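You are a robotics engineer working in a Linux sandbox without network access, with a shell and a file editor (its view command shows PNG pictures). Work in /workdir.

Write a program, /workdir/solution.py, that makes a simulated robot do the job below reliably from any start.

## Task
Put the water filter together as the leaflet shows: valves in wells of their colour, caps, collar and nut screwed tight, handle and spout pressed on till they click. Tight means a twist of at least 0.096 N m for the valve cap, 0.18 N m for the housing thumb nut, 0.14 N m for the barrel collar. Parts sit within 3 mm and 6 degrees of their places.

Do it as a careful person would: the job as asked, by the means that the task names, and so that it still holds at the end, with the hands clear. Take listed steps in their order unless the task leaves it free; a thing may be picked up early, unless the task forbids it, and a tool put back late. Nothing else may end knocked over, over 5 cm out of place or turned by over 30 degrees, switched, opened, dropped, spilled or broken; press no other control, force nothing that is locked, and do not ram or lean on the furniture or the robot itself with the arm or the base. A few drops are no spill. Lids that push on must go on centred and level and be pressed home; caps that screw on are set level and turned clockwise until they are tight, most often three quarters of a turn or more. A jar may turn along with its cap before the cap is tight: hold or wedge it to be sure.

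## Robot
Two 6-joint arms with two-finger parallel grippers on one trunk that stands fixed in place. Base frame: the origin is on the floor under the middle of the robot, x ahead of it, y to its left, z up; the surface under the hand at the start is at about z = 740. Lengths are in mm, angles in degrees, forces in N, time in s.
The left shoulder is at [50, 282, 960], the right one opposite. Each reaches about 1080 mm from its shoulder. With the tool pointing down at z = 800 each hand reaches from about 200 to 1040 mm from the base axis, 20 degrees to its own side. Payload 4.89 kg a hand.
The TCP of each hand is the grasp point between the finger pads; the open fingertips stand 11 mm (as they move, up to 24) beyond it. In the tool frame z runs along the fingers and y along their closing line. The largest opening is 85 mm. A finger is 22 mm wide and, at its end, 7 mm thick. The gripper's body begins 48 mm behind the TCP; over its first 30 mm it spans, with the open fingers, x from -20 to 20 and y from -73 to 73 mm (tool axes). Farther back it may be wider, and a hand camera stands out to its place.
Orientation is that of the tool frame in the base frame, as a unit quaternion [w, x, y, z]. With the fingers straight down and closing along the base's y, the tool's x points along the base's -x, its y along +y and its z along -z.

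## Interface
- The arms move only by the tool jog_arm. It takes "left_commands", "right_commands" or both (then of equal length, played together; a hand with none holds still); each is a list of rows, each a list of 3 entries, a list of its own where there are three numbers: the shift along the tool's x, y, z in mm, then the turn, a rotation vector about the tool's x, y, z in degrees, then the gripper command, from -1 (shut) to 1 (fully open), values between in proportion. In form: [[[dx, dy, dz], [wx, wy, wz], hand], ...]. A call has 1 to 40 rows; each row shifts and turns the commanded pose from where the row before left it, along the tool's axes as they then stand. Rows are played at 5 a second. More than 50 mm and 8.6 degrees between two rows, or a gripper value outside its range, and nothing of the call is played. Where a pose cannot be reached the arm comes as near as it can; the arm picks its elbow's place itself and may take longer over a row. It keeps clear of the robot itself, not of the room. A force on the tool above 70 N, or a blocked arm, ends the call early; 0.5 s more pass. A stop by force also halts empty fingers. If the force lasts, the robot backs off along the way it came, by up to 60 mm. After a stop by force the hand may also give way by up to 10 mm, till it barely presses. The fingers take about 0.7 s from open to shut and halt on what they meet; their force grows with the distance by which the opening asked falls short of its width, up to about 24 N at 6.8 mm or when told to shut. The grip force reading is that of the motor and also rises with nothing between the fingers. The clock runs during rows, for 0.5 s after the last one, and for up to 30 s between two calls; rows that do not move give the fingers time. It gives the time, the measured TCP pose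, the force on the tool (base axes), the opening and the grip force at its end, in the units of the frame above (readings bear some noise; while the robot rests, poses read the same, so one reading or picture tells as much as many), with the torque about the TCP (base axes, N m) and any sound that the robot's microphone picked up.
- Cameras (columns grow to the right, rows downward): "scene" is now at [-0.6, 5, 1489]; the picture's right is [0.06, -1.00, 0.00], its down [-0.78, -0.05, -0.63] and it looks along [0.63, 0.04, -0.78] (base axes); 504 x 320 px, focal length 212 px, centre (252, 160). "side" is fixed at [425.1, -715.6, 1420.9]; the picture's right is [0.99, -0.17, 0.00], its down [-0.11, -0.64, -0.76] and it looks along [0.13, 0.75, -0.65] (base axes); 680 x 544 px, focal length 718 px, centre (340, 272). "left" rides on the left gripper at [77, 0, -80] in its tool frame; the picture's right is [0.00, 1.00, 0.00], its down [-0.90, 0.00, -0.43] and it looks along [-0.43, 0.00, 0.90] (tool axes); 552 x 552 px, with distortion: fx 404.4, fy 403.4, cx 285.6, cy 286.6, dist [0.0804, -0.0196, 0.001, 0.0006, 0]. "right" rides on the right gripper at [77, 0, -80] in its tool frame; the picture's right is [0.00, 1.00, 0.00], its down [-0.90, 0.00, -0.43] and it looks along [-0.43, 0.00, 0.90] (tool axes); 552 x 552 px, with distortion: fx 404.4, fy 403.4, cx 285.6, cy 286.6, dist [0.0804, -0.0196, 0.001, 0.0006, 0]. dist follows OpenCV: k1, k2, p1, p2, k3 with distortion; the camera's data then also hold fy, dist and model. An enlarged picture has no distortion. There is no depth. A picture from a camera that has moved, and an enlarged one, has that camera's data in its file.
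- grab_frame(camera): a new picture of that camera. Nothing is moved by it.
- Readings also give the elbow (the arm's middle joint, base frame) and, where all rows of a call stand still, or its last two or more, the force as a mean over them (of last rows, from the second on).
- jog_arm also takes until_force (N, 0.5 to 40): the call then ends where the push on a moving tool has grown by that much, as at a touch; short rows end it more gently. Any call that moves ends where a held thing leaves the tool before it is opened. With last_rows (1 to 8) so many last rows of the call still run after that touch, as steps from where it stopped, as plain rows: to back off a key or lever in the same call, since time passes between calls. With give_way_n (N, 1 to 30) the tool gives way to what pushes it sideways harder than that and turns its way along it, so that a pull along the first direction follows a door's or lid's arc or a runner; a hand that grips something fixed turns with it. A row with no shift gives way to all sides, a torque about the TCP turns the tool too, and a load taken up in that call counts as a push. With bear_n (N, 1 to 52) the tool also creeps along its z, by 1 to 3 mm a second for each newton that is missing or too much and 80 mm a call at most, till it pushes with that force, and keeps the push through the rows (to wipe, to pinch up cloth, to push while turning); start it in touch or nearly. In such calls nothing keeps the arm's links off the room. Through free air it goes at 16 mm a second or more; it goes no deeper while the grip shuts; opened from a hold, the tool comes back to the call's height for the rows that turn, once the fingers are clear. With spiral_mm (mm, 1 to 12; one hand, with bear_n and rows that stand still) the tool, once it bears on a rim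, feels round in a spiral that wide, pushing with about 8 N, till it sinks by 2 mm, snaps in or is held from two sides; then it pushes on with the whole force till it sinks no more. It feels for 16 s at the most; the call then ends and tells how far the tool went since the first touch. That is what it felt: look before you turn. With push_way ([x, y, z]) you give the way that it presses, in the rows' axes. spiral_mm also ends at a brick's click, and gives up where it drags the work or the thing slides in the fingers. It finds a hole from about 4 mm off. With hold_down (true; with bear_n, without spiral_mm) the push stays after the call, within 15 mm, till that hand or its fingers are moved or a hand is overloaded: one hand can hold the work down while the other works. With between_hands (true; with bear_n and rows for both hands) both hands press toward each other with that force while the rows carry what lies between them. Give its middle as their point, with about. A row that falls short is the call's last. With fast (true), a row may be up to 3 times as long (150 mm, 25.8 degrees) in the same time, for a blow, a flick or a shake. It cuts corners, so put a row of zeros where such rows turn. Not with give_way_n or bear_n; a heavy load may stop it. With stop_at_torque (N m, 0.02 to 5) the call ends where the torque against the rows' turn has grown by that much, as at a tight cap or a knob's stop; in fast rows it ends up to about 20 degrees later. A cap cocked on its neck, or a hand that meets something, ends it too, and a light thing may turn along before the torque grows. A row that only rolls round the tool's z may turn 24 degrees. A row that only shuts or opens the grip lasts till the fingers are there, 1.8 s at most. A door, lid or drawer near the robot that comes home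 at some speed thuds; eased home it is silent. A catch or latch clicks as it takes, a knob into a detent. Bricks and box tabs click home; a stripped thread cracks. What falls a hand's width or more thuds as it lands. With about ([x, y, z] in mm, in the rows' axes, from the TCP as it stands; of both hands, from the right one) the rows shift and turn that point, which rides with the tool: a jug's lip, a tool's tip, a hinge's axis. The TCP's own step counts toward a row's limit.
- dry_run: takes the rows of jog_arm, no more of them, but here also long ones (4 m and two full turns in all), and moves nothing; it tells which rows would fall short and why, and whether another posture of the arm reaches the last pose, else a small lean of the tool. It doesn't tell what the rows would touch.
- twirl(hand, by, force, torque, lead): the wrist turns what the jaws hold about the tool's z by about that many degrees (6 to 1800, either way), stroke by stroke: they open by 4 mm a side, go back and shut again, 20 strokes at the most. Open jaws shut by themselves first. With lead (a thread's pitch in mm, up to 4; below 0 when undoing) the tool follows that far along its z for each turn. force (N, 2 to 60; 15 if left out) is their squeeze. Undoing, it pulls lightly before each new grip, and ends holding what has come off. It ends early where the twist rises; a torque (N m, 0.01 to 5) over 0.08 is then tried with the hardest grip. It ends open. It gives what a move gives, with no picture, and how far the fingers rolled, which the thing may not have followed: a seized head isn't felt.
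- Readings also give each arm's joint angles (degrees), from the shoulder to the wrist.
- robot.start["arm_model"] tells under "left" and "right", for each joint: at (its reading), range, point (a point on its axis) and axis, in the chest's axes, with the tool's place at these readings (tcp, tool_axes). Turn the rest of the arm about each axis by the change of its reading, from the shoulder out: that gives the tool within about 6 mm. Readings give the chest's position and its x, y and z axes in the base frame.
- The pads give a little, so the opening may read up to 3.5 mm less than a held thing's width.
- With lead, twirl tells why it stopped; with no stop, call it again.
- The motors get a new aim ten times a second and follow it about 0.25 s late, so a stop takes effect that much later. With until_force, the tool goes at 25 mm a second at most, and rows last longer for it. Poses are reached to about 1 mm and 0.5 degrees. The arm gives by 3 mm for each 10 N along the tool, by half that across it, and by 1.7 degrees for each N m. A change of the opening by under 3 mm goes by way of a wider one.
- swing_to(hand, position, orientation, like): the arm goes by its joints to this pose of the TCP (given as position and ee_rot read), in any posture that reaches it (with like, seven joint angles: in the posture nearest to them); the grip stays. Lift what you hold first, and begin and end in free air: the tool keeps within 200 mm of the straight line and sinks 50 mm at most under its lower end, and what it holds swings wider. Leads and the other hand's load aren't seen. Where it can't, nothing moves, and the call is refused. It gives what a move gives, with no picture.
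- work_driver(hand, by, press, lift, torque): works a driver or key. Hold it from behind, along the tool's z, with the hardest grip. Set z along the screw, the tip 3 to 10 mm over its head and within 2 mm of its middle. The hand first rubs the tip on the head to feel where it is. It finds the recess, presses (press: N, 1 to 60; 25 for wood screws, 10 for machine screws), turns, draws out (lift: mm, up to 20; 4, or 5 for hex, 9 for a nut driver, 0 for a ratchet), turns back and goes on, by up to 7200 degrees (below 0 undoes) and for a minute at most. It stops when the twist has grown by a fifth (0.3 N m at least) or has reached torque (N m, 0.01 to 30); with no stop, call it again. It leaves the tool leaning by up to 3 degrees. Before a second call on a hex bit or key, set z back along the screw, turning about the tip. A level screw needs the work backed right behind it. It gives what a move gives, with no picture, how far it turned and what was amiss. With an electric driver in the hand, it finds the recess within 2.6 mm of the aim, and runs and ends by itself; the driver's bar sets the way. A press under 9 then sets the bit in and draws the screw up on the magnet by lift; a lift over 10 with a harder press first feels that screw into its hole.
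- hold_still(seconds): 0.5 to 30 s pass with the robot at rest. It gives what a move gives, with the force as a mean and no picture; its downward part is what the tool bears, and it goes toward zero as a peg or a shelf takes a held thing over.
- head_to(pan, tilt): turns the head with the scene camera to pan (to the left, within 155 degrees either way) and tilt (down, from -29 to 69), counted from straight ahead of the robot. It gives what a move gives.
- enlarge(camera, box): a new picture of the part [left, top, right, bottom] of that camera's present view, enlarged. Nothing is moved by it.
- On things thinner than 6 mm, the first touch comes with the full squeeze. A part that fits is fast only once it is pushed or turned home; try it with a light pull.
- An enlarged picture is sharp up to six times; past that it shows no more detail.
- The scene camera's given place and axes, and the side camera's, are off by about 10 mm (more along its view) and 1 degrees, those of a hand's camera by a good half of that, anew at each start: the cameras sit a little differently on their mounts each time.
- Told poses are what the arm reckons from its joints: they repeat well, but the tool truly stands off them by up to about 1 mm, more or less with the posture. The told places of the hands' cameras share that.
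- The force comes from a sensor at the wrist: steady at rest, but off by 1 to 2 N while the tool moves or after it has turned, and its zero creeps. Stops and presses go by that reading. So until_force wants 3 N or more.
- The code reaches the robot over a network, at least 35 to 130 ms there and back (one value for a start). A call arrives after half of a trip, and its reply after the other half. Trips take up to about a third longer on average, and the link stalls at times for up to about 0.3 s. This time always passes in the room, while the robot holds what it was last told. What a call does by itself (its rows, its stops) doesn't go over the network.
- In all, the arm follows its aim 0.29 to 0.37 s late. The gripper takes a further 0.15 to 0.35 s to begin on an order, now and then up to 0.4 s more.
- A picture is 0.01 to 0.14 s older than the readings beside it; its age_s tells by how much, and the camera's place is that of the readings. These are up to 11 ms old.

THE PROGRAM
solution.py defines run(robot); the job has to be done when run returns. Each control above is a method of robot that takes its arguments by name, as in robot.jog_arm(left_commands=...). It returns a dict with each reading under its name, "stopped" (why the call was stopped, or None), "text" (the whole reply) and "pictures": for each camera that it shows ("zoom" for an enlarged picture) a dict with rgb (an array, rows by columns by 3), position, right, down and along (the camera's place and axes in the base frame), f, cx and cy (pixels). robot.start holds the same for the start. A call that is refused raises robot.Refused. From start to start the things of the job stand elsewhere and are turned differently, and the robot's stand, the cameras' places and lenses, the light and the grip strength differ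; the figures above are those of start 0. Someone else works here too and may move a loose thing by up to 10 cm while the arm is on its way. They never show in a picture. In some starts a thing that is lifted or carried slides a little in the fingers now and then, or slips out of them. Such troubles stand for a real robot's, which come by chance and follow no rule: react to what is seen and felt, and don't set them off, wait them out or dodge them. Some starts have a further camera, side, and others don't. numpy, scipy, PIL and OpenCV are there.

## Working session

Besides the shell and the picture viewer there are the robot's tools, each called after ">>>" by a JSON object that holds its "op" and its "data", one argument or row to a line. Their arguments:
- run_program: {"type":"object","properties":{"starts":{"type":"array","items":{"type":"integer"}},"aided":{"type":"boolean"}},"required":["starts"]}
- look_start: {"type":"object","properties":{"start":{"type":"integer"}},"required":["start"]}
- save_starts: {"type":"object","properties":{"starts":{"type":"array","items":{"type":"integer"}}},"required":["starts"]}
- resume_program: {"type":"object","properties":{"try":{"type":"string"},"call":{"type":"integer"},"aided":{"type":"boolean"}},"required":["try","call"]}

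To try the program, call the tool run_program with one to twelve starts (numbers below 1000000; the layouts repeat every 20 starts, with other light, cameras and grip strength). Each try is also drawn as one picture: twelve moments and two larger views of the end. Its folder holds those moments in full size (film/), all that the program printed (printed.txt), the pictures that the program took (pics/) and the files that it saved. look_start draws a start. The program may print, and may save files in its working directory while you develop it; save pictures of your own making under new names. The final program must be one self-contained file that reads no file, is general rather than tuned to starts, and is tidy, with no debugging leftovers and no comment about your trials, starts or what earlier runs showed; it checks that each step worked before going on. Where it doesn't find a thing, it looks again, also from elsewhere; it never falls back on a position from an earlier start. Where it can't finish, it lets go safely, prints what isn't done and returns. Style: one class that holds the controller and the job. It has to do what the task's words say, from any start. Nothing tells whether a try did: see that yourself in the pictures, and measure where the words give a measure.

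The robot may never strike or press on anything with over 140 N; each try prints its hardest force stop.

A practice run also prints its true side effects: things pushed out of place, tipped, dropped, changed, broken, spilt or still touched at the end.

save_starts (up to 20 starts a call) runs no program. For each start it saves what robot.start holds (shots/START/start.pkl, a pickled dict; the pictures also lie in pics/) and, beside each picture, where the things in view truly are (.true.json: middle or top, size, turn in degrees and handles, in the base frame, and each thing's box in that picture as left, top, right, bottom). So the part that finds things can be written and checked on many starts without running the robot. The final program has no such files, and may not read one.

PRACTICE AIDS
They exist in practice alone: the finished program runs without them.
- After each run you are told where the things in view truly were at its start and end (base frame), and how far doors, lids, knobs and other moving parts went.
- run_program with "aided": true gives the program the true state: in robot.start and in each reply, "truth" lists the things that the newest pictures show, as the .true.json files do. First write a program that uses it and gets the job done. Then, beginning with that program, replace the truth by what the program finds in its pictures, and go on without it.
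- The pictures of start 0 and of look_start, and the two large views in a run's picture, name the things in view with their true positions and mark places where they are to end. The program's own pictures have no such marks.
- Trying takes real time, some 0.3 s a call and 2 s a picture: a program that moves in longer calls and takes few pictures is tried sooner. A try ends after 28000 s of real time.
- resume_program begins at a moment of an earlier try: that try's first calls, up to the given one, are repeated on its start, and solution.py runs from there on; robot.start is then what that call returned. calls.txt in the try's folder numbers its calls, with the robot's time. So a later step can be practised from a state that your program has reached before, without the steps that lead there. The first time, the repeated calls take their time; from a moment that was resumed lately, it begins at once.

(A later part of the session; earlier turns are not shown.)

```bash
cd /workdir && cat src/a_geom.py src/b_parts.py src/c_edges.py
```

```text
from contextlib import suppress
from functools import cache
from types import SimpleNamespace as Bag

import cv2
import numpy as np
from scipy.ndimage import median_filter
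from scipy.spatial.transform import Rotation

# ---------------------------------------------------------------- geometry


def spin(vector):
    """Rotation matrix of a rotation vector in degrees."""
    return cv2.Rodrigues(np.radians(np.array(vector, float)))[0]


def turn_of(axes):
    """Rotation vector in degrees of a rotation matrix."""
    return np.degrees(Rotation.from_matrix(axes).as_rotvec())


def heading(axes):
    return float(np.degrees(np.arctan2(axes[1, 0], axes[0, 0])))


def tilt_of(axes):
    """How far a frame's z stands off the vertical, in degrees."""
    return float(np.degrees(np.arccos(np.clip(axes[2, 2], -1, 1))))


def aim_of(axes):
    """The heading toward which a frame's z is tilted."""
    return float(np.degrees(np.arctan2(axes[1, 2], axes[0, 2])))


def frame(position=(0, 0, 0), axes=None):
    pose = np.eye(4)
    pose[:3, 3] = position
    if axes is not None:
        pose[:3, :3] = axes
    return pose


def upright(x, y, z, yaw=0.0):
    return frame((x, y, z), spin((0, 0, yaw)))


def at_height(pose, z):
    return frame((*pose[:2, 3], z), pose[:3, :3])


def raised(pose, by):
    return frame((0, 0, by)) @ pose


def inverse(pose):
    return frame(-pose[:3, :3].T @ pose[:3, 3], pose[:3, :3].T)


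def carry(pose, points):
    return np.asarray(points, float) @ pose[:3, :3].T + pose[:3, 3]


def unit(vectors):
    return vectors / (np.linalg.norm(vectors, axis=-1, keepdims=True) + 1e-12)


def wrap(angle):
    return (angle + 180.0) % 360.0 - 180.0


def gap(a, b):
    """Distance of two places as seen from above."""
    return float(np.hypot(a[0] - b[0], a[1] - b[1]))


def lattice(*spans):
    """All points that take each coordinate from its span."""
    return np.stack(np.meshgrid(*spans, indexing="ij"), -1).reshape(-1, len(spans)).astype(float)


def spread(reach, spacing):
    return np.arange(-(reach // spacing), reach // spacing + 1) * spacing


# ---------------------------------------------------------------- the things of the job
# Lengths in mm. A turned body is a profile of (radius, height) pairs; the filter base's frame has
# its origin on the table under the blue well and its x toward the outlet.

TABLE = 740.0
DECK = 26.0


def shape(*lathes, tubes=(), hiders=()):
    """Turned bodies (x, profile) and bent tubes (radius, path); hiders are bodies that only block the view."""
    corners = np.array([(x, 0, z) for x, profile in lathes for _, z in profile])
    return Bag(lathes=list(lathes), tubes=list(tubes), hiders=list(hiders),
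               middle=(corners.min(0) + corners.max(0)) / 2)


def turned(*profile, tubes=()):
    """A body closed at both ends."""
    return shape((0, [(0, profile[0][1]), *profile, (0, profile[-1][1])]), tubes=tubes)


def bend(x, z, radius, first, last):
    return [(x + radius * np.cos(a), 0, z + radius * np.sin(a)) for a in np.radians(np.linspace(first, last, 16))]


SPOUT_TUBE = np.array([(0, 0, z) for z in range(26, 44)] + bend(14, 44, 14, 180, 90)
                      + [(x, 0, 58) for x in range(15, 25)] + bend(25, 49, 9, 90, 0)
                      + [(34, 0, z) for z in range(48, 39, -1)], float)
WELL = [(18.6, 25.6), (10.45, 25.6), (10.45, 35), (6.9, 34.9), (6.9, 25.6)]
BARREL = [(22.15, 29.5), (19, 29.5), (19, 99.6), (18.1, 100.6), (14.85, 100.6), (13.2, 99), (0, 99)]
ROD = [(3.95, 25.6), (3.95, 121.6), (2.9, 122.9), (0, 122.9)]
NIPPLE = [(5, 29.6), (5, 42.4), (4.2, 43.4), (0, 43.4)]
PLATE = lattice((-143, 147.5), (-37.5, 37.5), (0, DECK))
INLET = lattice((-162, -143), (-6, 6), (7, 19))
SITES = {"red well": (-120.1, WELL), "barrel": (-60.05, BARREL), "blue well": (0, WELL), "rod": (64.05, ROD),
         "nipple": (127.15, NIPPLE)}


def kind(colour, body, radius, height, width, hold, foot=0.0, lies=((90, 0),), even=False):
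    """A kind of part.

    Width is what the fingers span, hold the fingertips' height on the part and foot its stand's height.
    Lies are the tilts, each with a turn about its own axis, at which it rests on its side.
    An even part is the same at both ends.
    """
    return Bag(colour=colour, shape=body, radius=radius, height=height, width=width, hold=hold, foot=foot, lies=lies,
               even=even)


VALVE = turned((6.45, 0.8), (6.45, 21.1), (5.5, 22))
KINDS = {
    "blue valve": kind("blue", VALVE, 6.5, 22, 13, 11.5, even=True),
    "red valve": kind("red", VALVE, 6.5, 22, 13, 11.5, even=True),
    "valve cap": kind("black", turned((11.25, 1), (12.2, 0), (15.05, 0), (15.05, 24.3), (13.05, 26.3)),
                      15.5, 27, 31, 11),
    "seal": kind("orange", turned((21.05, 0.3), (21.05, 4.6), (5.35, 5), (4.5, 4.2)), 21, 5, 42, -1.5, 17.8,
                 even=True),
    "carbon core": kind("black", turned((4.5, 0.5), (10.95, 0), (10.95, 69.3), (4.5, 68.8)), 11, 69.5, 22, 42,
                        even=True),
    "ceramic element": kind("pale", turned((11.65, 1), (12.95, 0), (21, 0), (21, 69.6), (12.95, 70), (11.65, 69)),
                            21, 70, 42, 42, even=True),
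    "filter housing": kind("teal", turned((23, 0), (26.7, 0), (26.7, 4.7), (25.95, 5.2), (25.95, 80.2), (22.95, 83.7),
                                          (4.3, 83.7)), 26.7, 84, 52, 54),
    "housing thumb nut": kind("yellow", turned((14.5, 4.3), (14.5, 13.9), (14.03, 14.9), (4.3, 14.9)),
                              15, 15, 30, 5.5),
    "piston": kind("pale", turned((13, 1), (13, 15.3), (6, 15.7), (6, 110.8), (4.45, 112.2)), 13, 112, 12, 84, 10,
                   lies=((94, 0),)),
    "barrel collar": kind("black", turned((20, 0), (23.8, 0), (24.05, 15), (22, 17), (6.6, 17)), 24.5, 17, 49, 3),
    "pump handle": kind("yellow", turned((7.5, 0), (12, 0), (12, 11), (21, 15.8), (21, 25), (17, 31.1)),
                        21, 33, 42, 11, lies=((90, 0), (55, 0))),
    "spout": kind("pale", turned((6.3, 0.85), (11.5, 0.85), (11.5, 22.1), tubes=[(3.43, SPOUT_TUBE)]),
                  11.5, 62, 23, 10, lies=((93, 75), (93, -75))),
}


def step(name, site, top, gates, seat, thread=None, snaps=False, free_at=None):
    """A step of the leaflet, with heights of the part's bottom over the deck.

    The part clears its site above top, meets a narrow mouth at each gate and ends at its seat.
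    With free_at the hand can bring it no lower, and it slides the rest of the way.
    """
    return Bag(name=name, kind=KINDS[name], site=site, top=top, gates=gates, seat=seat, thread=thread, snaps=snaps,
               free_at=free_at)


# Tight is the twist (N m) that the job asks for; from there a part is turned by nudges (degrees) until it is firm.
CAP_THREAD = Bag(pitch=2.0, turns=3, tight=0.096, nudge=1, firm=0.26)
NUT_THREAD = Bag(pitch=1.25, turns=6, tight=0.18, nudge=2, firm=0.65)
COLLAR_THREAD = Bag(pitch=3.0, turns=3, tight=0.14, nudge=1, firm=0.34)
STEPS = [
    step("blue valve", "blue well", 9, [9], 0),
    step("red valve", "red well", 9, [9], 0),
    step("valve cap", "blue well", 22, [9], 0, CAP_THREAD),
    step("valve cap", "red well", 22, [9], 0, CAP_THREAD),
    step("seal", "rod", 97, [97, 83], 0, free_at=34),
    step("carbon core", "rod", 97, [97], 5),
    step("ceramic element", "rod", 97, [74.5], 5),
    step("seal", "rod", 97, [97, 83], 75, free_at=78),
    step("filter housing", "rod", 97, [17, 3.5], 0),
    step("housing thumb nut", "rod", 97, [97], 84, NUT_THREAD),
    step("piston", "barrel", 75, [75], 0),
    step("barrel collar", "barrel", 112, [99, 75], 65, COLLAR_THREAD),
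    step("pump handle", "barrel", 112, [112], 98, snaps=True),
    step("spout", "nipple", 17.5, [17.5], 4, snaps=True),
]


def assembly(done, only=None):
    """The shape of the base with the parts of the done steps on it; only a site's or a step's edges count."""
    bodies = [(site, None, lathe) for site, lathe in SITES.items()]
    for one in done:
        profile = [(r, z + DECK + one.seat) for r, z in one.kind.shape.lathes[0][1]]
        bodies.append((one.site, one, (SITES[one.site][0], profile)))
    counts = [only is None or only is one or only == site for site, one, _ in bodies]
    return shape(*[body[2] for body, count in zip(bodies, counts) if count],
                 hiders=[body[2] for body, count in zip(bodies, counts) if not count])


def bulk(part, count=2, margin=0.0):
    """Points that fill the box around a kind of part."""
    reach = max([part.radius] + [radius + path[:, 0].max() for radius, path in part.shape.tubes])
    spans = (-part.radius, reach), (-part.radius, part.radius), (0, part.height)
    return lattice(*(np.linspace(low - margin, high + margin, count) for low, high in spans))


def rings(body):
    """Middles and radii of circles that follow each other along a shape."""
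    found = [(x, 0, z, r) for x, profile in body.lathes for a, b in zip(profile, profile[1:])
             for r, z in np.linspace(a, b, 2 + int(abs(b[1] - a[1]) / 10))]
    found = np.array(found + [(*point, r) for r, path in body.tubes for point in path])
    return found[:, :3], found[:, 3]


def circle(radius, count):
    angles = np.linspace(0, 2 * np.pi, count, endpoint=False)
    return radius * np.c_[np.cos(angles), np.sin(angles), 0 * angles]


def skin(body):
    """Points all over a shape."""
    return np.vstack([middle + circle(radius, 16) for middle, radius in zip(*rings(body))])


def extent(part, pose):
    """The heights of the lowest and of the highest point of a kind of part at a pose."""
    middles, radii = rings(part.shape)
    heights, sag = carry(pose, middles)[:, 2], radii * np.hypot(*pose[:2, 2])
    ends = carry(pose, [(0, 0, 0), (0, 0, part.height)])[:, 2]
    return min(*(heights - sag), *ends), max(*(heights + sag), *ends)


def end_for_end(part, pose):
    return pose @ frame(part.shape.middle, DOWN) @ frame(-part.shape.middle)


def on_table(part, pose):
    return raised(pose, TABLE - extent(part, pose)[0])


# ---------------------------------------------------------------- fitting shapes to pictures


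def make_view(picture):
    """A picture freed of distortion, with the place that its camera is told to have."""
    rgb = np.asarray(picture["rgb"], np.float32)
    free = np.ones(rgb.shape[:2], np.uint8)
    f, cx, cy = picture["f"], picture["cx"] - 0.5, picture["cy"] - 0.5
    if picture.get("dist") is not None:
        lens = np.array([[f, 0, cx], [0, picture.get("fy", f), cy], [0, 0, 1]])
        ideal = np.array([[f, 0, cx], [0, f, cy], [0, 0, 1]])
        maps = cv2.initUndistortRectifyMap(lens, np.array(picture["dist"], float), None, ideal,
                                           rgb.shape[1::-1], cv2.CV_32FC1)
        rgb = cv2.remap(rgb, *maps, cv2.INTER_CUBIC, borderMode=cv2.BORDER_REPLICATE).clip(0, 255)
        free = cv2.remap(free, *maps, cv2.INTER_NEAREST)
    axes = Rotation.from_matrix(np.c_[picture["right"], picture["down"], picture["along"]]).as_matrix()
    told = frame(picture["position"], axes)
    return Bag(rgb=rgb, f=f, centre=np.array([cx, cy]), told=told, pose=told, free=free)


def project(view, points):
    """Pixels of points given in the camera's frame."""
    return view.centre + view.f * points[..., :2] / np.maximum(points[..., 2:], 1.0)


def scale(view, place):
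    """Pixels to a millimetre at a place."""
    return view.f / np.linalg.norm(place - view.pose[:3, 3])


def lookup(image, pixels, smooth=True):
    """Values of an image at pixels of any array shape; zero outside of it."""
    flat = pixels.reshape(-1, 2).astype(np.float32)
    grid = np.resize(flat, (len(flat) // 1024 + 1, 1024, 2))
    found = cv2.remap(image, grid, None, cv2.INTER_LINEAR if smooth else cv2.INTER_NEAREST)
    return found.reshape((-1,) + image.shape[2:])[:len(flat)].reshape(pixels.shape[:-1] + image.shape[2:])


def unhidden(shape, points, eye):
    """Which points are not behind a turned body of the shape, seen from the eye."""
    cones = [(x, *a, *b) for x, profile in shape.lathes + shape.hiders for a, b in zip(profile, profile[1:])]
    x, r0, z0, r1, z1 = np.array(cones, float).T
    z1 = np.where(z1 == z0, z0 + 1e-3, z1)
    ray = unit(eye - points)
    px, py, pz = points[:, :1] - x, points[:, 1:2], points[:, 2:]
    dx, dy, dz = ray[:, :1], ray[:, 1:2], ray[:, 2:]
    slope = (r1 - r0) / (z1 - z0)
    radius = r0 + slope * (pz - z0)
    a = dx ** 2 + dy ** 2 - (slope * dz) ** 2 + 1e-12
    b = px * dx + py * dy - radius * slope * dz
    square = b ** 2 - a * (px ** 2 + py ** 2 - radius ** 2)
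    hit = np.zeros(square.shape, bool)
    for sign in (-1, 1):
        way = (-b + sign * np.sqrt(np.maximum(square, 0))) / a
        share = (pz + way * dz - z0) / (z1 - z0)
        hit |= (square > 0) & (way > 0.3) & (share >= 0) & (share <= 1)
    return ~hit.any(1)


def outline(shape, eye, spacing):
    """Points and directions of the edges that a shape shows to an eye, in the shape's frame."""
    points, ways = [], []
    for x, profile in shape.lathes:
        for r, z in set(profile):
            if r > 0:
                angle = np.linspace(0, 2 * np.pi, max(12, int(6.3 * r / spacing)), endpoint=False)
                points.append(np.c_[x + r * np.cos(angle), r * np.sin(angle), z + 0 * angle])
                ways.append(np.c_[-np.sin(angle), np.cos(angle), 0 * angle])
        far, bearing = np.hypot(eye[0] - x, eye[1]), np.arctan2(eye[1], eye[0] - x)
        for (r0, z0), (r1, z1) in zip(profile, profile[1:]):
            level = r0 + (r1 - r0) * (eye[2] - z0) / max(z1 - z0, 1e-6)
            if z1 - z0 > 2 and abs(level) < far:
                for angle in bearing + np.arccos(level / far) * np.array([-1, 1]):
                    low, high = (np.array([x + r * np.cos(angle), r * np.sin(angle), z])
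                                 for r, z in ((r0, z0), (r1, z1)))
                    count = max(1, int((z1 - z0) * far / np.hypot(far, eye[2] - z0) / spacing))
                    points.append(low + np.outer((np.arange(count) + 0.5) / count, high - low))
                    ways.append(np.tile(unit(high - low), (count, 1)))
    for radius, path in shape.tubes:
        middle, way = (path[1:] + path[:-1]) / 2, unit(np.diff(path, axis=0))
        side = radius * unit(np.cross(way, eye - middle))
        points += [middle + side, middle - side]
        ways += [way, way]
    points, ways = np.vstack(points), np.vstack(ways)
    seen = unhidden(shape, points, eye)
    return points[seen], ways[seen]


def edges_in(view, shape, pose):
    """Visible edge points of a shape at a pose in the camera's frame, their pixels and normals."""
    eye = inverse(pose)[:3, 3]
    points, ways = outline(shape, eye, max(0.7, 1.5 * np.linalg.norm(eye) / view.f))
    pixels = project(view, carry(pose, points))
    along = unit(project(view, carry(pose, points + 0.1 * ways)) - pixels)
    inside = ((pixels > 5) & (pixels < np.array(view.free.shape[::-1]) - 6)).all(1)
    keep = inside & (lookup(view.free, pixels, False) > 0)
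    return Bag(points=points[keep], pixels=pixels[keep], normals=along[keep][:, ::-1] * [1, -1],
               share=keep.mean() if len(keep) else 0.0)


def contrast(before, after):
    """Strength of the step between two colours, weighted up in the dark."""
    return np.linalg.norm(after - before, axis=-1) / np.sqrt((after + before).mean(-1) / 2 + 12)


def crossings(view, edges, reach):
    """Offsets along each normal of the four strongest steps in colour (far off where there is none)."""
    offsets = np.arange(-reach - 1.5, reach + 1.6, 0.5)
    line = edges.pixels[:, None] + offsets[:, None] * edges.normals[:, None]
    beside = edges.normals[:, None, ::-1] * [1, -1]
    colour = sum(lookup(view.rgb, line + k * beside) for k in (-1.2, 0, 1.2)) / 3
    power = contrast(colour[:, :-4], colour[:, 4:])
    left, middle, right = power[:, :-2], power[:, 1:-1], power[:, 2:]
    around = cv2.dilate(middle, np.ones((1, 11), np.uint8))
    peak = (middle >= left) & (middle > right) & (middle > 1.0) & (middle > 0.3 * around)
    place = offsets[3:-3] + 0.25 * (left - right) / np.minimum(left - 2 * middle + right, -1e-6)
    best = np.argsort(-middle * peak, axis=1)[:, :4]
    return (np.take_along_axis(np.where(peak, place, 99.0), best, 1),
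            np.take_along_axis(np.minimum(middle / 3.0, 1.0), best, 1))


def fit(sights, start, leeway, reaches=(4, 2.5), mean=None):
    """Parameters that lay the shapes' edges on the pictures' edges.

    Each sight is (view, shape, function from the parameters to the shape's pose in the camera's
    frame). Leeway is how far each parameter may be expected to lie from its mean.
    """
    x, leeway = np.array(start, float), np.array(leeway, float)
    mean = x.copy() if mean is None else np.array(mean, float)
    result = Bag(x=x, match=0.0, share=0.0, count=0)
    for reach in reaches:
        slopes, places, powers, shares = [], [], [], []
        for view, shape, pose_of in sights:
            edges = edges_in(view, shape, pose_of(x))
            shares.append(edges.share)
            if len(edges.points) < 8:
                continue
            moved = [project(view, carry(pose_of(x + 0.01 * e), edges.points)) for e in np.eye(len(x))]
            slopes.append(np.stack([((m - edges.pixels) * edges.normals).sum(1) / 0.01 for m in moved], 1))
            place, power = crossings(view, edges, reach)
            places.append(place)
            powers.append(power)
        if not slopes:
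            return result
        slope, place, power = np.vstack(slopes), np.vstack(places), np.vstack(powers)
        change, rows = np.zeros(len(x)), np.arange(len(slope))
        for width in np.geomspace(reach / 2, 0.5, 8):
            miss = place - (slope @ change)[:, None]
            weights = power / (1 + (miss / width) ** 2) ** 2
            pick = weights.argmax(1)
            weight = 2.0 * weights[rows, pick]
            normal = slope.T @ (slope * weight[:, None]) + np.diag(leeway ** -2)
            change = np.linalg.solve(normal, slope.T @ (weight * place[rows, pick]) + (mean - x) / leeway ** 2)
        x = x + change
        result = Bag(x=x, match=float((np.abs(miss).min(1) < 0.9).mean()), share=float(np.mean(shares)),
                     count=len(miss))
    return result


def refine(views, shape, pose, leeway, reach=3.0):
    """The pose near a given one that fits the views best.

    Leeway gives the shifts and the turns about the base axes that may be expected, reach how far
    (mm) the edges may lie off.
    """
    pivot = carry(pose, shape.middle)

    def moved(x):
        return frame(pivot + x[:3], spin(x[3:])) @ frame(-pivot) @ pose

    widest = max(4.0, reach * max(scale(view, pivot) for view in views))
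    result = fit([(view, shape, lambda x, eye=inverse(view.pose): eye @ moved(x)) for view in views], np.zeros(6),
                 np.maximum(leeway, 1e-3), np.geomspace(widest, 2.5, 2 + int(np.log2(widest / 3))))
    result.pose = moved(result.x)
    return result


def support(view, shape, pose, shifts, blur):
    """How well a picture's edges bear out a shape at each of some shifts."""
    eye = inverse(view.pose)
    edges = edges_in(view, shape, eye @ frame(shifts.mean(0)) @ pose)
    if len(edges.points) < 12:
        return np.zeros(len(shifts))
    some = slice(None, None, len(edges.points) // 150 + 1)
    pixels = project(view, carry(eye @ pose, edges.points[some]) + (shifts @ eye[:3, :3].T)[:, None])
    side = max(1.3, blur * scale(view, pose[:3, 3])) * edges.normals[some]
    power = contrast(lookup(view.rgb, pixels - side), lookup(view.rgb, pixels + side))
    return (power ** 2 / (power ** 2 + 5.0)).mean(1)


def slide(views, shape, pose, shifts, blur=1.3):
    """That shift of a shape which the views bear out best."""
    scores = sum(support(view, shape, pose, shifts, blur) for view in views)
    return Bag(match=scores.max(), pose=frame(shifts[scores.argmax()]) @ pose)


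def ranked(fits):
    """Fits with the best first."""
    return sorted(fits, key=lambda found: -found.match)


def best_of(fits):
    return max(fits, key=lambda found: found.match, default=Bag(match=0.0))


def cover(view, pose, *hulls):
    """Mask of the pixels covered by convex bodies, each given by its points in a frame."""
    mask = np.zeros_like(view.free)
    for points in hulls:
        pixels = project(view, carry(inverse(view.pose) @ pose, points)).clip(-9999, 9999)
        cv2.fillConvexPoly(mask, cv2.convexHull(pixels.round().astype(np.int32)), 1)
    return mask


def silhouette(view, shape, pose, flats=True):
    """Mask of the pixels that the turned bodies of a shape cover, with or without their flat rings."""
    return cover(view, pose, *(np.vstack([circle(r, 32) + (x, 0, z) for r, z in (a, b)])
                               for x, profile in shape.lathes for a, b in zip(profile, profile[1:])
                               if flats or a[1] != b[1]))
```

```bash
cd /workdir && cat src/c_hand.py src/d_find.py; cat z_dev.py dev.py
```

```text
# ---------------------------------------------------------------- the hands

ARMS = {"left": (60.0, 420.0), "right": (60.0, -420.0)}
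SHOULDER = 960.0
WRIST = 242.0
DOWN = np.diag([-1.0, 1.0, -1.0])


def tool(position, yaw, pitch=0.0):
    """A pose with the fingers down; at no yaw the hand's camera is on the robot's side."""
    return frame(position, spin((0, 0, yaw)) @ spin((0, pitch, 0)) @ DOWN)


def tips(width):
    """How far the fingertips stand beyond the TCP at an opening."""
    return np.sqrt(57.15 ** 2 - (width / 2 - 5.5) ** 2) - 32.95


def finger(width):
    """Level slices (x from, x to, y from, y to, z) of the finger on the tool's +y side."""
    pad, tip = width / 2, tips(width)
    return [(-11, 11, pad, pad + 8, tip), (-11, 11, pad, pad + 14, tip - 18), (-14, 14, pad, pad + 23, tip - 33),
            (-19, 19, max(pad - 8, 0), pad + 32, tip - 44), (-20, 20, 0, max(pad + 33, 56), tip - 62)]


@cache
def hand_points(width):
    """Points on the undersides of the gripper and of its camera, in the tool frame."""
    slices = finger(width) + [(-20, 20, 0, 73, -55), (-38, 38, 0, 45, -78), (60, 105, 0, 25, -73),
                              (-55, 60, 0, 30, -85), (-55, 55, 0, 45, -130), (-60, 60, 0, 60, -180)]
    half = np.vstack([lattice(np.linspace(x0, x1, int((x1 - x0) / 6) + 2),
                              np.linspace(y0, y1, int((y1 - y0) / 6) + 2), [z]) for x0, x1, y0, y1, z in slices])
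    return np.vstack([half, half * (1, -1, 1)])


def finger_hulls(width):
    """Convex bodies that make up both fingers, in the tool frame."""
    corners = [lattice((x0 - 1.5, x1 + 1.5), (y0 - 0.5, y1 + 1.5), [z + 1.5]) for x0, x1, y0, y1, z in finger(width)]
    return [np.vstack(pair) * (1, side, 1) for side in (1, -1) for pair in zip(corners, corners[1:])]


def easy_yaw(hand, place):
    """The yaw at which the wrist's last joint is in the middle of its range."""
    x, y = ARMS[hand]
    lean = np.arcsin(min(1.0, 134 / gap(place, ARMS[hand])))
    return np.degrees(np.arctan2(place[1] - y, place[0] - x) + np.sign(y) * lean)


def bearing_of(hand, pose):
    """A tool pose as position, lean and yaw, the yaw counted within the range of the wrist."""
    along = pose[:3, 2]
    lean = unit(np.cross((0, 0, -1), along)) * np.degrees(np.arccos(np.clip(-along[2], -1, 1)))
    easy = easy_yaw(hand, pose[:3, 3] - WRIST * along)
    return np.r_[pose[:3, 3], lean, easy + wrap(heading(spin(-lean) @ pose[:3, :3] @ DOWN) - easy)]


def wrist_joints(hand, pose):
    """Places of the wrist's three joints, from the hand inward."""
    last = pose[:3, 3] - WRIST * pose[:3, 2]
    across = spin((0, 0, easy_yaw(hand, last)))[:, 1]
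    middle = last - 100 * unit(np.cross(pose[:3, 2], across))
    return np.array([last, middle, middle + 130 * np.sign(ARMS[hand][1]) * across])


def wrist_turn(hand, pose):
    """How far the wrist's last joint is from the middle of its range, counted anticlockwise from above."""
    last, middle, _ = wrist_joints(hand, pose)
    x, y, _ = (middle - last) @ pose[:3, :3]
    return np.degrees(np.arctan2(y, x))


def wrist_points(hand, pose):
    return np.vstack(wrist_joints(hand, pose)[:, None] + lattice(spread(50, 25), spread(50, 25), [-65]))


def arm_points(hand, pose, width):
    """Points on the undersides of the hand and of the wrist at a pose."""
    return np.vstack([carry(pose, hand_points(round(width))), wrist_points(hand, pose)])


def reaches(hand, pose):
    """Whether an arm can take a pose: neither folded nor stretched too far, clear of the trunk and the other arm."""
    joints, side = wrist_joints(hand, pose), np.sign(ARMS[hand][1])
    return (156 < np.linalg.norm(joints[2] - (*ARMS[hand], SHOULDER)) < 808 and abs(wrist_turn(hand, pose)) < 169
            and min(*side * joints[:, 1], side * pose[1, 3]) > -280 and gap(pose[:3, 3], ARMS[other(hand)]) > 330
            and min(*joints[:, 0], carry(pose, hand_points(85))[:, 0].min()) > 138 and max(side * joints[:, 1]) < 780)


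def within_reach(hand, pose):
    """A pose, shifted level by as little as is needed for an arm to take it with some room to spare."""
    spare, shifts = [frame(shift) for shift in circle(20, 4)], lattice(spread(160, 20), spread(160, 20), [0])
    poses = (frame(shift) @ pose for shift in sorted(shifts, key=np.linalg.norm))
    return next((each for each in poses if all(reaches(hand, shift @ each) for shift in spare)), pose)


def between(hand, poses, stride, turn=18.0):
    """Poses along a chain of poses, at most a stride (mm) and a turn (degrees) apart, eased at both ends."""
    marks = np.array([bearing_of(hand, pose) for pose in poses])
    change = np.diff(marks, axis=0)
    lengths = np.maximum(np.linalg.norm(change[:, :3], axis=1) / stride, np.linalg.norm(change[:, 3:], axis=1) / turn)
    along = np.r_[0, np.cumsum(lengths + 1e-6)]
    shares = np.cumsum([0, 0.5] + [1] * int(along[-1]) + [0.5])
    stops = np.array([np.interp(shares / shares[-1] * along[-1], along, column) for column in marks.T]).T
    return [frame(stop[:3], spin(stop[3:6]) @ spin((0, 0, stop[6])) @ DOWN) for stop in stops]


def rolling(angle, pitch=0.0):
    """Rows that roll the tool about its z, while it follows a thread's pitch."""
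    count = int(abs(angle) / 23.9) + 1
    return [((0, 0, pitch * angle / count / 360), (0, 0, angle / count))] * count


def advancing(by):
    """A row that shifts the tool along its z."""
    return (0, 0, by), (0, 0, 0)


def other(hand):
    return "left" if hand == "right" else "right"


def top_grasps(kind, pose):
    """The grasps from above in which a standing part is fitted."""
    on_stand = abs(pose[2, 3] - TABLE - kind.foot) < 2
    for pitch in (0, 5, -5):
        height = (kind.hold if on_stand else max(kind.hold, 1.2)) + 0.2 * abs(pitch)
        for yaw in heading(pose) + 180 + np.array([0, 12, -12]) if kind.shape.tubes else range(0, 360, 10):
            yield tool(carry(pose, (0, 0, height)), yaw, pitch) @ frame((0, 0, -tips(kind.width)))


def way_out(grasp):
    """The direction along the pads that is nearest to straight up."""
    return unit((0, 0, 1) - grasp[2, 1] * grasp[:3, 1])


def squared(held):
    """A part's pose in the hand once the pads have turned it to lie flat on them."""
    axis = held[:3, 2]
    goal = unit(axis * ((0, 1, 0) if abs(axis[1]) > 0.7 else (1, 0, 1)))
    return frame((0, 0, 12), spin(np.degrees(np.cross(axis, goal)))) @ frame((0, 0, -12)) @ held


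def resting_pitch(kind, held):
    """The pitch of the hand at which a held part is as near to upright as it can be set down."""
    x, y, z = held[:3, 2]
    pitches = wrap(np.array([0, kind.lies[0][0], -kind.lies[0][0], 180]) - np.degrees(np.arctan2(-x, -z)))
    return next((pitch for pitch in pitches if -44 < pitch < 55 and abs(y) < 0.7), 0.0)


def spans(kind):
    """Ways to span a part, across or end to end: axes whose y is the closing line, width, and points to cover."""
    profile = kind.shape.lathes[0][1]
    stems = [[(radius, z) for z in path[path[:, 0] == 0, 2][[0, -1]]] for radius, path in kind.shape.tubes]
    for (r0, z0), (r1, z1) in [*zip(profile, profile[1:]), *stems]:
        for turn in range(0, 360, 15) if z1 - z0 > 4 and abs(r1 - r0) < 0.4 else []:
            yield spin((0, 0, turn)), r0 + r1, lattice([0], [0], np.arange(z0, z1))
    length = max(z for r, z in profile if r > 0.55 * kind.radius)
    rim = max(r for r, z in profile if z < profile[0][1] + 1) - 1
    for turn in (90, -90) if length < 72 and not stems else []:
        yield spin((turn, 0, 0)), length, circle(rim, int(5 * rim)) + (0, 0, length / 2)


def pinches(kind, pose, axes, width, patch):
    """Places of the TCP, and their costs, at which the pads of a hand with given axes cover a patch of a part."""
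    held = frame(axes=axes.T @ pose[:3, :3])
    patch, body = carry(held, patch), carry(held, skin(kind.shape))
    low, high = patch.min(0), patch.max(0)
    ends = lattice(np.linspace(low[0] - 7, high[0] + 7, 15), [low[1]], np.linspace(low[2] + 2, high[2] + 12, 50))
    x, _, z = np.moveaxis(patch - ends[:, None], 2, 0)
    inside = np.minimum(11 - np.abs(x), -z)
    costs = 6 * np.maximum(1 - (inside > 1).sum(1) / min(len(patch), 16), 0) + np.maximum(6 - inside.max(1), 0)
    x, y, z = np.moveaxis(body - ends[:, None], 2, 0)
    beside = np.abs(y) - width / 2
    in_fingers = (np.abs(x) < 13) & (beside > 1.2) & (beside < 19 - 0.6 * z) & (z < 1.5)
    in_palm = z < -38 - 1.2 * np.clip(np.abs(x) - 22, 0, 35)

    def over_floor(turn):
        corner = np.abs(turn[2, :2]) @ (11, width / 2 + 8)
        return carry(turn, ends)[:, 2] - corner - extent(kind, turn @ held)[0] - 1.5

    drop = np.maximum(-over_floor(tool((0, 0, 0), 0, resting_pitch(kind, held))), 0)
    costs += 0.5 * drop * kind.height / kind.radius
    costs[(in_fingers | in_palm).any(1) | (inside.max(1) < 2) | (over_floor(frame(axes=axes)) < 0)] = np.inf
    columns = costs.reshape(15, 50)
    chosen = np.unique(50 * np.arange(15) + [columns.argmin(1), np.isfinite(columns).argmax(1)])
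    chosen = chosen[np.isfinite(costs[chosen])]
    return pose[:3, 3] + (ends[chosen] - (0, 0, tips(width))) @ axes.T, costs[chosen]


def any_grasps(kind, pose):
    """All sorts of grasps of a part: the pose that it is taken to have, the hand's axes, width, places and costs."""
    for each in [pose] + [end_for_end(kind, pose)] * (kind.even and tilt_of(pose) > 45):
        level = spin((0, 0, aim_of(each))) @ spin((0, tilt_of(each), 0))
        for turn, width, patch in spans(kind):
            for angle in range(0, 360, 10):
                axes = level @ turn @ spin((0, angle, 0)) @ DOWN
                if tilt_of(axes) > 124 and abs(axes[2, 1]) < 0.6:
                    places, costs = pinches(kind, each, axes, width, patch)
                    if len(places):
                        yield each, axes, width, places, costs


# ---------------------------------------------------------------- finding things

LOOSE = (3, 3, 3, 4, 4, 4)


def tints(view):
    """Log ratios of red to green and of green to blue, and log brightness."""
    logs = np.log(cv2.GaussianBlur(view.rgb, (0, 0), 0.9) + 8)
    return np.dstack([logs[..., 0] - logs[..., 1], logs[..., 1] - logs[..., 2], logs.max(2)])


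def wood_tint(view):
    """The commonest brownish tint of a picture."""
    values = tints(view)[::3, ::3].reshape(-1, 3)
    values = values[values[:, 2] >= np.percentile(values[:, 2], 50)]
    counts, reds, greens = np.histogram2d(values[:, 0], values[:, 1], 24, [(0.03, 0.27), (0.18, 0.46)])
    i, j = np.unravel_index(cv2.blur(counts, (3, 3)).argmax(), counts.shape)
    off = np.abs(values[:, :2] - (reds[i], greens[j])).max(1)
    return np.median(values[off <= off.min() + 0.04], axis=0)


def colours(view, wood):
    """Masks of the colours that the job's things have, judged against the table's wood."""
    red, green, light = np.moveaxis(tints(view) - wood, 2, 0)
    masks = {
        "wood": (np.abs(red - 0.01) < 0.06) & (np.abs(green - 0.01) < 0.08) & (light > -0.9),
        "red": (red > 0.45) & (green < 0.22),
        "orange": (red > 0.36) & (green > 0.28),
        "yellow": (red < 0.33) & (green > 0.35),
        "teal": (red < -0.5) & (green > -0.42),
        "blue": (red < -0.25) & (green < -0.5),
        "black": (np.abs(red + 0.1) < 0.12) & (green < -0.1) & (light < -0.6),
        "pale": (np.abs(red + 0.1) < 0.08) & (green < -0.09) & (light > -0.45),
    }
    return {name: mask.astype(np.uint8) & view.free for name, mask in masks.items()}


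CELL = 3.0
CORNER = np.array([60.0, -810.0])
CELLS = (380, 540)
GROUND = lattice(*(CORNER[i] + CELL * np.arange(CELLS[i]) for i in (0, 1)), [TABLE]).reshape(*CELLS, 3)


def cells(points):
    """Where places lie on a chart of the table, as its pixels."""
    return ((np.asarray(points)[..., :2] - CORNER) / CELL)[..., ::-1]


def stamp(chart, place, radius, value):
    cv2.circle(chart, cells(place).round().astype(int).tolist(), round(radius / CELL), float(value), -1)


def disc(radius):
    return cv2.getStructuringElement(cv2.MORPH_ELLIPSE, (2 * int(radius / CELL) + 1,) * 2)


def charted(view, mask, height=0.0):
    """A mask on the chart of the table, raised to a height, as it lies in a view."""
    plane = inverse(view.pose) @ frame(GROUND[0, 0] + (0, 0, height), CELL * np.eye(3)[:, [1, 0, 2]])
    lens = np.array([[view.f, 0, view.centre[0]], [0, view.f, view.centre[1]], [0, 0, 1]])
    return cv2.warpPerspective(np.uint8(mask), lens @ plane[:3, [0, 1, 3]], view.free.shape[::-1])


def chart_table(views):
    """What covers the table, its stretch in front of the leaflet, the leaflet's heights and the table's far edge."""
    bare = sum(lookup(view.colours["wood"], project(view, carry(inverse(view.pose), GROUND)), False) for view in views)
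    covered = cv2.medianBlur(np.uint8(bare == 0), 5)
    table = 1 - cv2.morphologyEx(cv2.medianBlur(covered, 13), cv2.MORPH_OPEN, np.ones((41, 41), np.uint8))
    near, far = (median_filter(mask.argmax(0), 81) for mask in (table, (table == 0) & (table.cumsum(0) > 20)))
    rows = np.arange(CELLS[0])[:, None]
    return Bag(covered=covered, usable=np.uint8((rows >= near) & (rows < far)), edge=GROUND[far.max(), 0, 0],
               leaflet=np.float32(np.clip(2 * CELL * (rows - far + 1), 0, 270) * (far > 0)))


def guess_base(chart):
    """The two poses of the base, end for end, that fit the likeliest oblong on the chart."""
    covered, best = chart.covered.astype(np.float32), (-np.inf, None)
    around = lattice(spread(170, CELL), spread(170, CELL), [0])
    for yaw in range(0, 180, 2):
        x, y, _ = np.abs(around @ spin((0, 0, yaw))).T
        inside = (x < 146) & (y < 39)
        border = (x < 161) & (y < 54) & ~inside
        pattern = (inside / inside.sum() - border / border.sum()).reshape(len(spread(170, CELL)), -1)
        _, score, _, (column, row) = cv2.minMaxLoc(cv2.filter2D(covered, -1, pattern))
        if score > best[0]:
            best = score, [upright(*GROUND[row, column], yaw + turn) for turn in (0, 180)]
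    return best[1]


def stands(kind, foot):
    """The poses in which a part stands upright at a height over the table."""
    return [upright(0, 0, TABLE + foot, yaw) for yaw in range(0, 360, 10 if kind.shape.tubes else 360)]


def falls(kind):
    """The poses in which a part may come to rest on the table."""
    tilted = [frame(axes=spin((0, 0, yaw)) @ spin((0, tilt, 0)) @ spin((0, 0, roll)))
              for tilt, roll in kind.lies for yaw in range(0, 360, 8)]
    return stands(kind, 0) + [on_table(kind, pose) for pose in (frame(axes=DOWN), *tilted)]


def seeing(views, kind, pose):
    """The views that have a part's middle in sight."""
    middle = carry(pose, [kind.shape.middle])
    return [view for view in views if lookup(view.free, project(view, carry(inverse(view.pose), middle)), False)[0]]


def refine_part(views, kind, pose, leeway, reach=3.0):
    """Refines a part's pose; one with a tube is tried at several turns, as the gleams on a tube mislead."""
    turns = sorted(spread(15, 2.5), key=abs) if kind.shape.tubes else [0]
    return best_of(refine(views, kind.shape, pose @ upright(0, 0, 0, turn), leeway, reach) for turn in turns)


def judge(views, kind, pose, leeway=LOOSE, reach=5.0, body=None):
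    """A part's fit near a pose; its match allows for each view's small error and needs the part's colour."""
    views, body = seeing(views, kind, pose) or views, body or kind.shape
    found = refine(views, body, pose, leeway, reach)
    masks = [silhouette(view, kind.shape, found.pose) & view.free for view in views]
    tinted = sum((view.colours[kind.colour] & mask).sum() for view, mask in zip(views, masks)) / max(1, np.sum(masks))
    weight = min(1.0, tinted / (0.15 if kind.colour == "pale" else 0.4), found.share / 0.5)
    if weight * found.match > 0.15:
        singles = [refine([view], body, found.pose, (1, 1, 0, 0, 0, 0), 1) for view in views]
        found.match = np.average([each.match if np.linalg.norm(each.x) < 1.5 else found.match for each in singles],
                                 weights=[each.count + 1 for each in singles])
    found.match *= weight
    return found


def patches(view, kind, chart, base):
    """Masks of where a part may show: by its colour over the table, and by being unlike the deck over that."""
    deck, tint = cover(view, base, PLATE[1::2] * (0.99, 0.95, 1)) & view.free, tints(view)
    odd = np.abs(tint - np.median(tint[deck > 0], axis=0)) @ (2, 2, 1) > 0.45 if deck.any() else deck
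    coloured = view.colours[kind.colour]
    return coloured & charted(view, chart.usable) & (1 - cover(view, base, PLATE, INLET)), coloured & deck & odd


def guesses(view, mask, kind, poses):
    """Those of some poses that fit best, shifted onto each patch of a mask."""
    eye, turn, span = view.pose[:3, 3], view.pose[:3, :3], spread(kind.radius + kind.height / 2, 1.5)
    shifts = lattice(span, span, [0])
    _, _, stats, middles = cv2.connectedComponentsWithStats(cv2.medianBlur(mask, 3))
    for area, middle in zip(stats[1:, 4], middles[1:]):
        ray = unit(turn @ np.r_[(middle - view.centre) / view.f, 1])
        tried = []
        for rest in poses:
            centre = carry(rest, kind.shape.middle)
            place = eye + ray * (centre[2] - eye[2]) / ray[2]
            if 0.35 * kind.radius ** 2 < area / scale(view, place) ** 2 * (ray @ turn[:, 2]) ** 3 < 9000:
                axis = np.outer(spread(kind.shape.middle[2], 5), rest[:3, 2])
                miss = np.linalg.norm(np.cross(shifts, ray)[:, None] + np.cross(axis, ray), axis=2).min(1)
                tried.append(slide([view], kind.shape, frame(place - centre) @ rest, shifts[miss < kind.radius + 4]))
        yield from (each.pose for each in ranked(tried)[:1 + len(tried) // 30])


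def find_standing(views, kind, chart, base):
    """Fits of a kind of part, standing as it is laid out, to the patches of its colour."""
    fits = []
    for view in views:
        for pose in guesses(view, view.colours[kind.colour], kind, stands(kind, kind.foot)):
            x, y, _ = np.abs(carry(inverse(base), pose[:3, 3]))
            known = any(np.allclose(pose, other.pose, atol=np.array([0.2, 0.2, 0.2, 2.5])) for other in fits)
            if not known and lookup(chart.usable, cells([pose[:3, 3]]), False)[0] and (x > 146 or y > 40):
                fits.append(judge(views, kind, pose, (3, 3, 0, 0, 0, 5)))
    return fits


def find_strayed(views, kind, chart, base):
    """Fits of a kind of part that stands or lies on the table or on something low, the best first."""
    fits = []
    for view in views:
        for mask in patches(view, kind, chart, base):
            for pose in guesses(view, mask, kind, falls(kind)):
                sight = view.pose[:3, 3] - carry(pose, kind.shape.middle)
                fits += [judge(views, kind, frame(sight * lift / sight[2]) @ pose) for lift in (0, DECK / 2, DECK)]
    return ranked(fits)


def meeting_place(views, kind, chart, base, near):
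    """The place near a given one where the views agree best on a lump of a part's colour."""
    places = near + lattice(*[spread(45, 3)] * 3)
    places = places[places[:, 2] > TABLE]
    votes = sum(lookup(cv2.GaussianBlur(np.float32(sum(patches(view, kind, chart, base))), (0, 0),
                                        0.5 * kind.radius * scale(view, near)),
                       project(view, carry(inverse(view.pose), places))) for view in views)
    return places[votes.argmax()]


def find_propped(views, kind, place):
    """The best fit of a part that leans any way, with its thick end near a place."""
    body, shifts = shape(*kind.shape.lathes), lattice(*[spread(8, 2)] * 3)
    thick = frame((0, 0, -np.mean([z for r, z in body.lathes[0][1] if r > 0.9 * kind.radius])))
    tried = [slide(views, body, frame(place, spin((0, 0, aim)) @ spin((0, tilt, 0))) @ thick, shifts)
             for tilt in range(0, 91 if kind.even else 181, 15)
             for aim in np.linspace(0, 360, 1 + int(25 * np.sin(np.radians(tilt))), endpoint=False)]
    fits = []
    for each in ranked(tried)[:10]:
        pose = refine(views, body, each.pose, LOOSE).pose
        rolled = [slide(views, kind.shape, pose @ roll, np.zeros((1, 3)), 2) for roll in stands(kind, -TABLE)]
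        fits.append(judge(views, kind, best_of(rolled).pose))
    return best_of(fits)


def right_way_round(views, kind, found):
    """A fit or the same end for end, whichever explains more edges; of an even part, the more upright one."""
    fits = [judge(views, kind, pose) for pose in (found.pose, end_for_end(kind, found.pose))]
    return max(fits, key=lambda each: -tilt_of(each.pose) if kind.even else each.count * (each.match - 0.3))


def settled(kind, pose):
    """A measured pose, set plumb and onto the table or the deck where it nearly is so."""
    middle, axis = carry(pose, kind.shape.middle), pose[:3, 2]
    if abs(axis[2]) > np.cos(np.radians(4)):
        pose = frame(middle, spin(np.degrees(np.cross(axis, (0, 0, axis[2]))))) @ frame(-middle) @ pose
    miss = min((TABLE + floor - extent(kind, pose)[0] for floor in (0, DECK)), key=abs)
    return raised(pose, miss * (abs(miss) < 2.5))




# ================= dev only
import pickle, traceback, time as _t, inspect as _ins, sys as _sys
np.set_printoptions(precision=2,suppress=True,linewidth=200)
LOG=_sys.stdout
def log(*a): print(*a,file=LOG,flush=True)
def _who(n=2): return _sys._getframe(n).f_code.co_name
def ptxt(p): return f"{p[:3,3].round(1)} tilt {tilt_of(p):.0f} aim {aim_of(p):.0f} head {heading(p):.0f}"
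def _wrapfit(fn):
    def f(*a,**k):
        r=fn(*a,**k);who=_who()
        if who in('pick','offer','inspect','check_scene','examine'): log('  fit',who,r.x,'m %.2f sh %.2f'%(r.match,r.share))
        return r
    return f
refine=_wrapfit(refine);refine_part=_wrapfit(refine_part)
class Dev(FilterJob):
    n=0;c=0;one=STEPS[0]
    def call(s,name,**k):
        r=super().call(name,**k);s.c+=1
        if name in('jog_arm','twirl','swing_to'):
            h=k.get('hand') or [x for x in ARMS if x+'_commands' in k][0]
            st=[f.function for f in _ins.stack(0)[1:6] if f.function not in('jog','install','work','run','call')][:3]
            extra=[l for l in r['text'].split('\n') if not l.startswith(('left','right','chest','head','time','truth'))]
            p=np.array(r[h+'_position']);p=p if s.base is None or not any(x in st for x in('insert','screw','press','offer','twist','regrip','lower','settle')) else carry(inverse(s.base),p)
            log(f"#{s.c} {r['time_s']}",h[0],'<'.join(st),len(k.get(h+'_commands',[])),p,('L'+str(carry(inverse(s.site(s.one,0)),(s.pose(h)@s.held[h].pose)[:3,3]).round(1)) if s.held[h] else ''),'F',r[h+'_force'],'T',r[h+'_ft_torque'],'w',r[h+'_gripper_width'],r[h+'_grip_force'],'j6',r[h+'_joint angles'][-1],' | '.join(extra)[:200])
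        return r
    def see(s,h,points=None):
        v=super().see(h,points);return s.keep(v,h,_who())
    def keep(s,v,h,who):
        pickle.dump(dict(rgb=v.rgb.round().astype(np.uint8),f=v.f,centre=v.centre,free=v.free.copy(),tool=v.tool,pose=v.pose,hand=h,wood=s.wood.get(h),width=s.width(h),base=s.base,done=len(s.done),
            held=s.held[h] and vars(s.held[h]).copy(),things=[vars(t).copy() for t in s.things],truth=s.now.get('truth')),open(f'{s.n:03}_{who}.pkl','wb'));log('  pic',s.n,who);s.n+=1
        return v
    def calibrate(s,h):
        m=s.mount[h];super().calibrate(h);d=inverse(m)@s.mount[h];log('mount',h,d[:3,3],turn_of(d[:3,:3]),'base',s.base[:3,3],heading(s.base))
    def save(s,name):
        pickle.dump(dict(mount=s.mount,wood=s.wood,base=s.base,chart=s.chart,things=s.things,done=len(s.done),held=s.held,opening=s.opening,lens=s.lens,c=s.c),open(name,'wb'))
    def survey(s,*a,**k):
        log('--- survey');t=_t.process_time()
        try: super().survey(*a,**k)
        except Mishap as e: log('MISHAP',e);raise
        log('stock',[(t.name,t.pose[:3,3].round(),round(tilt_of(t.pose))) for t in s.things],'missing',s.missing(),'cpu %.0f'%(_t.process_time()-t));s.save(f'state{s.c}.pkl')
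    def examine(s,name,pose):
        log('examine',name,ptxt(pose));r=super().examine(name,pose);log('examined',r.match>.4,ptxt(r.pose) if r.match else '','m %.2f'%r.match);return r
    def look_on_site(s,one):
        n=len(s.things);super().look_on_site(one);log('on site?',ptxt(s.things[-1].pose) if len(s.things)>n else 'no')
    def pick(s,plan):
        log('plan',plan.hand,plan.thing.name,ptxt(plan.thing.pose),'cost %.1f'%plan.cost,'open %.0f'%plan.opening,'lean %.0f'%(180-tilt_of(plan.grasp)),'w',plan.width);return super().pick(plan)
    def measure_hold(s,h,view):
        a=s.held[h].pose;super().measure_hold(h,view);b=s.held[h].pose;log('  hold',b[:3,3]-a[:3,3],turn_of(b[:3,:3]@a[:3,:3].T))
    def persist(s,one):
        s.one=one;log('=====',one.name,one.site);r=super().persist(one);s.save(f'state{s.c}.pkl');return r
    def install(s,one,*a,**k):
        try: return super().install(one,*a,**k)
        except Mishap as e: log('MISHAP',e);raise
def run(robot):
    global LOG
    LOG=open('log.txt','w')
    job=JOB(robot)
    try: job.work()
    except Exception: print(traceback.format_exc()[-450:]);log(traceback.format_exc())
    print('done',len(job.done),job.now['time_s'])
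JOB=Dev
import pickle,glob,sys
from PIL import Image
import numpy as np, cv2
np.set_printoptions(precision=2,suppress=True,linewidth=170)
def load(f): return pickle.load(open(f,'rb'))
def draw(G,view,items,size=500,crop=True):
    px=np.vstack([G['edges_in'](view,s,p).pixels for s,p in items]+[np.zeros((0,2))])
    H,W=view.rgb.shape[:2]
    if crop and len(px):
        lo,hi=px.min(0)-15,px.max(0)+15;c=(lo+hi)/2;w=max(hi-lo);lo=c-w/2
    else: lo=np.zeros(2);w=max(H,W)
    k=size/w
    im=cv2.warpAffine(view.rgb,np.array([[k,0,-lo[0]*k],[0,k,-lo[1]*k]]),(size,size),flags=cv2.INTER_CUBIC)
    im=(255*(im.clip(0,255)/255)**.75).astype(np.uint8)
    for q in (px-lo)*k: cv2.circle(im,(int(q[0]*16),int(q[1]*16)),10,(255,0,255),-1,cv2.LINE_AA,4)
    return im
def sheet(ims,cols,out='v/m.png'):
    h=max(i.shape[0] for i in ims);w=max(i.shape[1] for i in ims)
    S=np.zeros((h*((len(ims)+cols-1)//cols),w*cols,3),np.uint8)
    for i,m in enumerate(ims): S[h*(i//cols):h*(i//cols)+m.shape[0],w*(i%cols):w*(i%cols)+m.shape[1]]=m
    Image.fromarray(S).save(out)
def plane(G,view,o,ex,ey,xr,yr,k,grid=10):
    xs=np.arange(xr[0],xr[1],1/k);ys=np.arange(yr[1],yr[0],-1/k)
    P=np.array(o)+xs[None,:,None]*np.array(ex)+ys[:,None,None]*np.array(ey)
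    im=G['lookup'](view.rgb,G['project'](view,G['carry'](G['inverse'](view.pose),P)))
    im=(255*(im.clip(0,255)/255)**.75).astype(np.uint8)
    ov=im.copy()
    for x in range(int(np.ceil(xr[0]/grid)*grid),int(xr[1]),grid):
        u=int(round((x-xr[0])*k));cv2.line(ov,(u,0),(u,9999),(255,255,255),1);
    for y in range(int(np.ceil(yr[0]/grid)*grid),int(yr[1]),grid):
        u=int(round((yr[1]-y)*k));cv2.line(ov,(0,u),(9999,u),(255,255,255),1)
    im=cv2.addWeighted(im,.7,ov,.3,0)
    for x in range(int(np.ceil(xr[0]/grid)*grid),int(xr[1]),grid): cv2.putText(im,str(x),(int((x-xr[0])*k)+1,10),0,.35,(0,0,0))
    for y in range(int(np.ceil(yr[0]/grid)*grid),int(yr[1]),grid): cv2.putText(im,str(y),(1,int((yr[1]-y)*k)-1),0,.35,(0,0,0))
    return im
def view(f):
    import solution as S
    p=load(f);v=S.Bag(**p);v.rgb=v.rgb.astype(np.float32)
    if v.wood is not None: v.colours=S.colours(v,v.wood)
    return v
```

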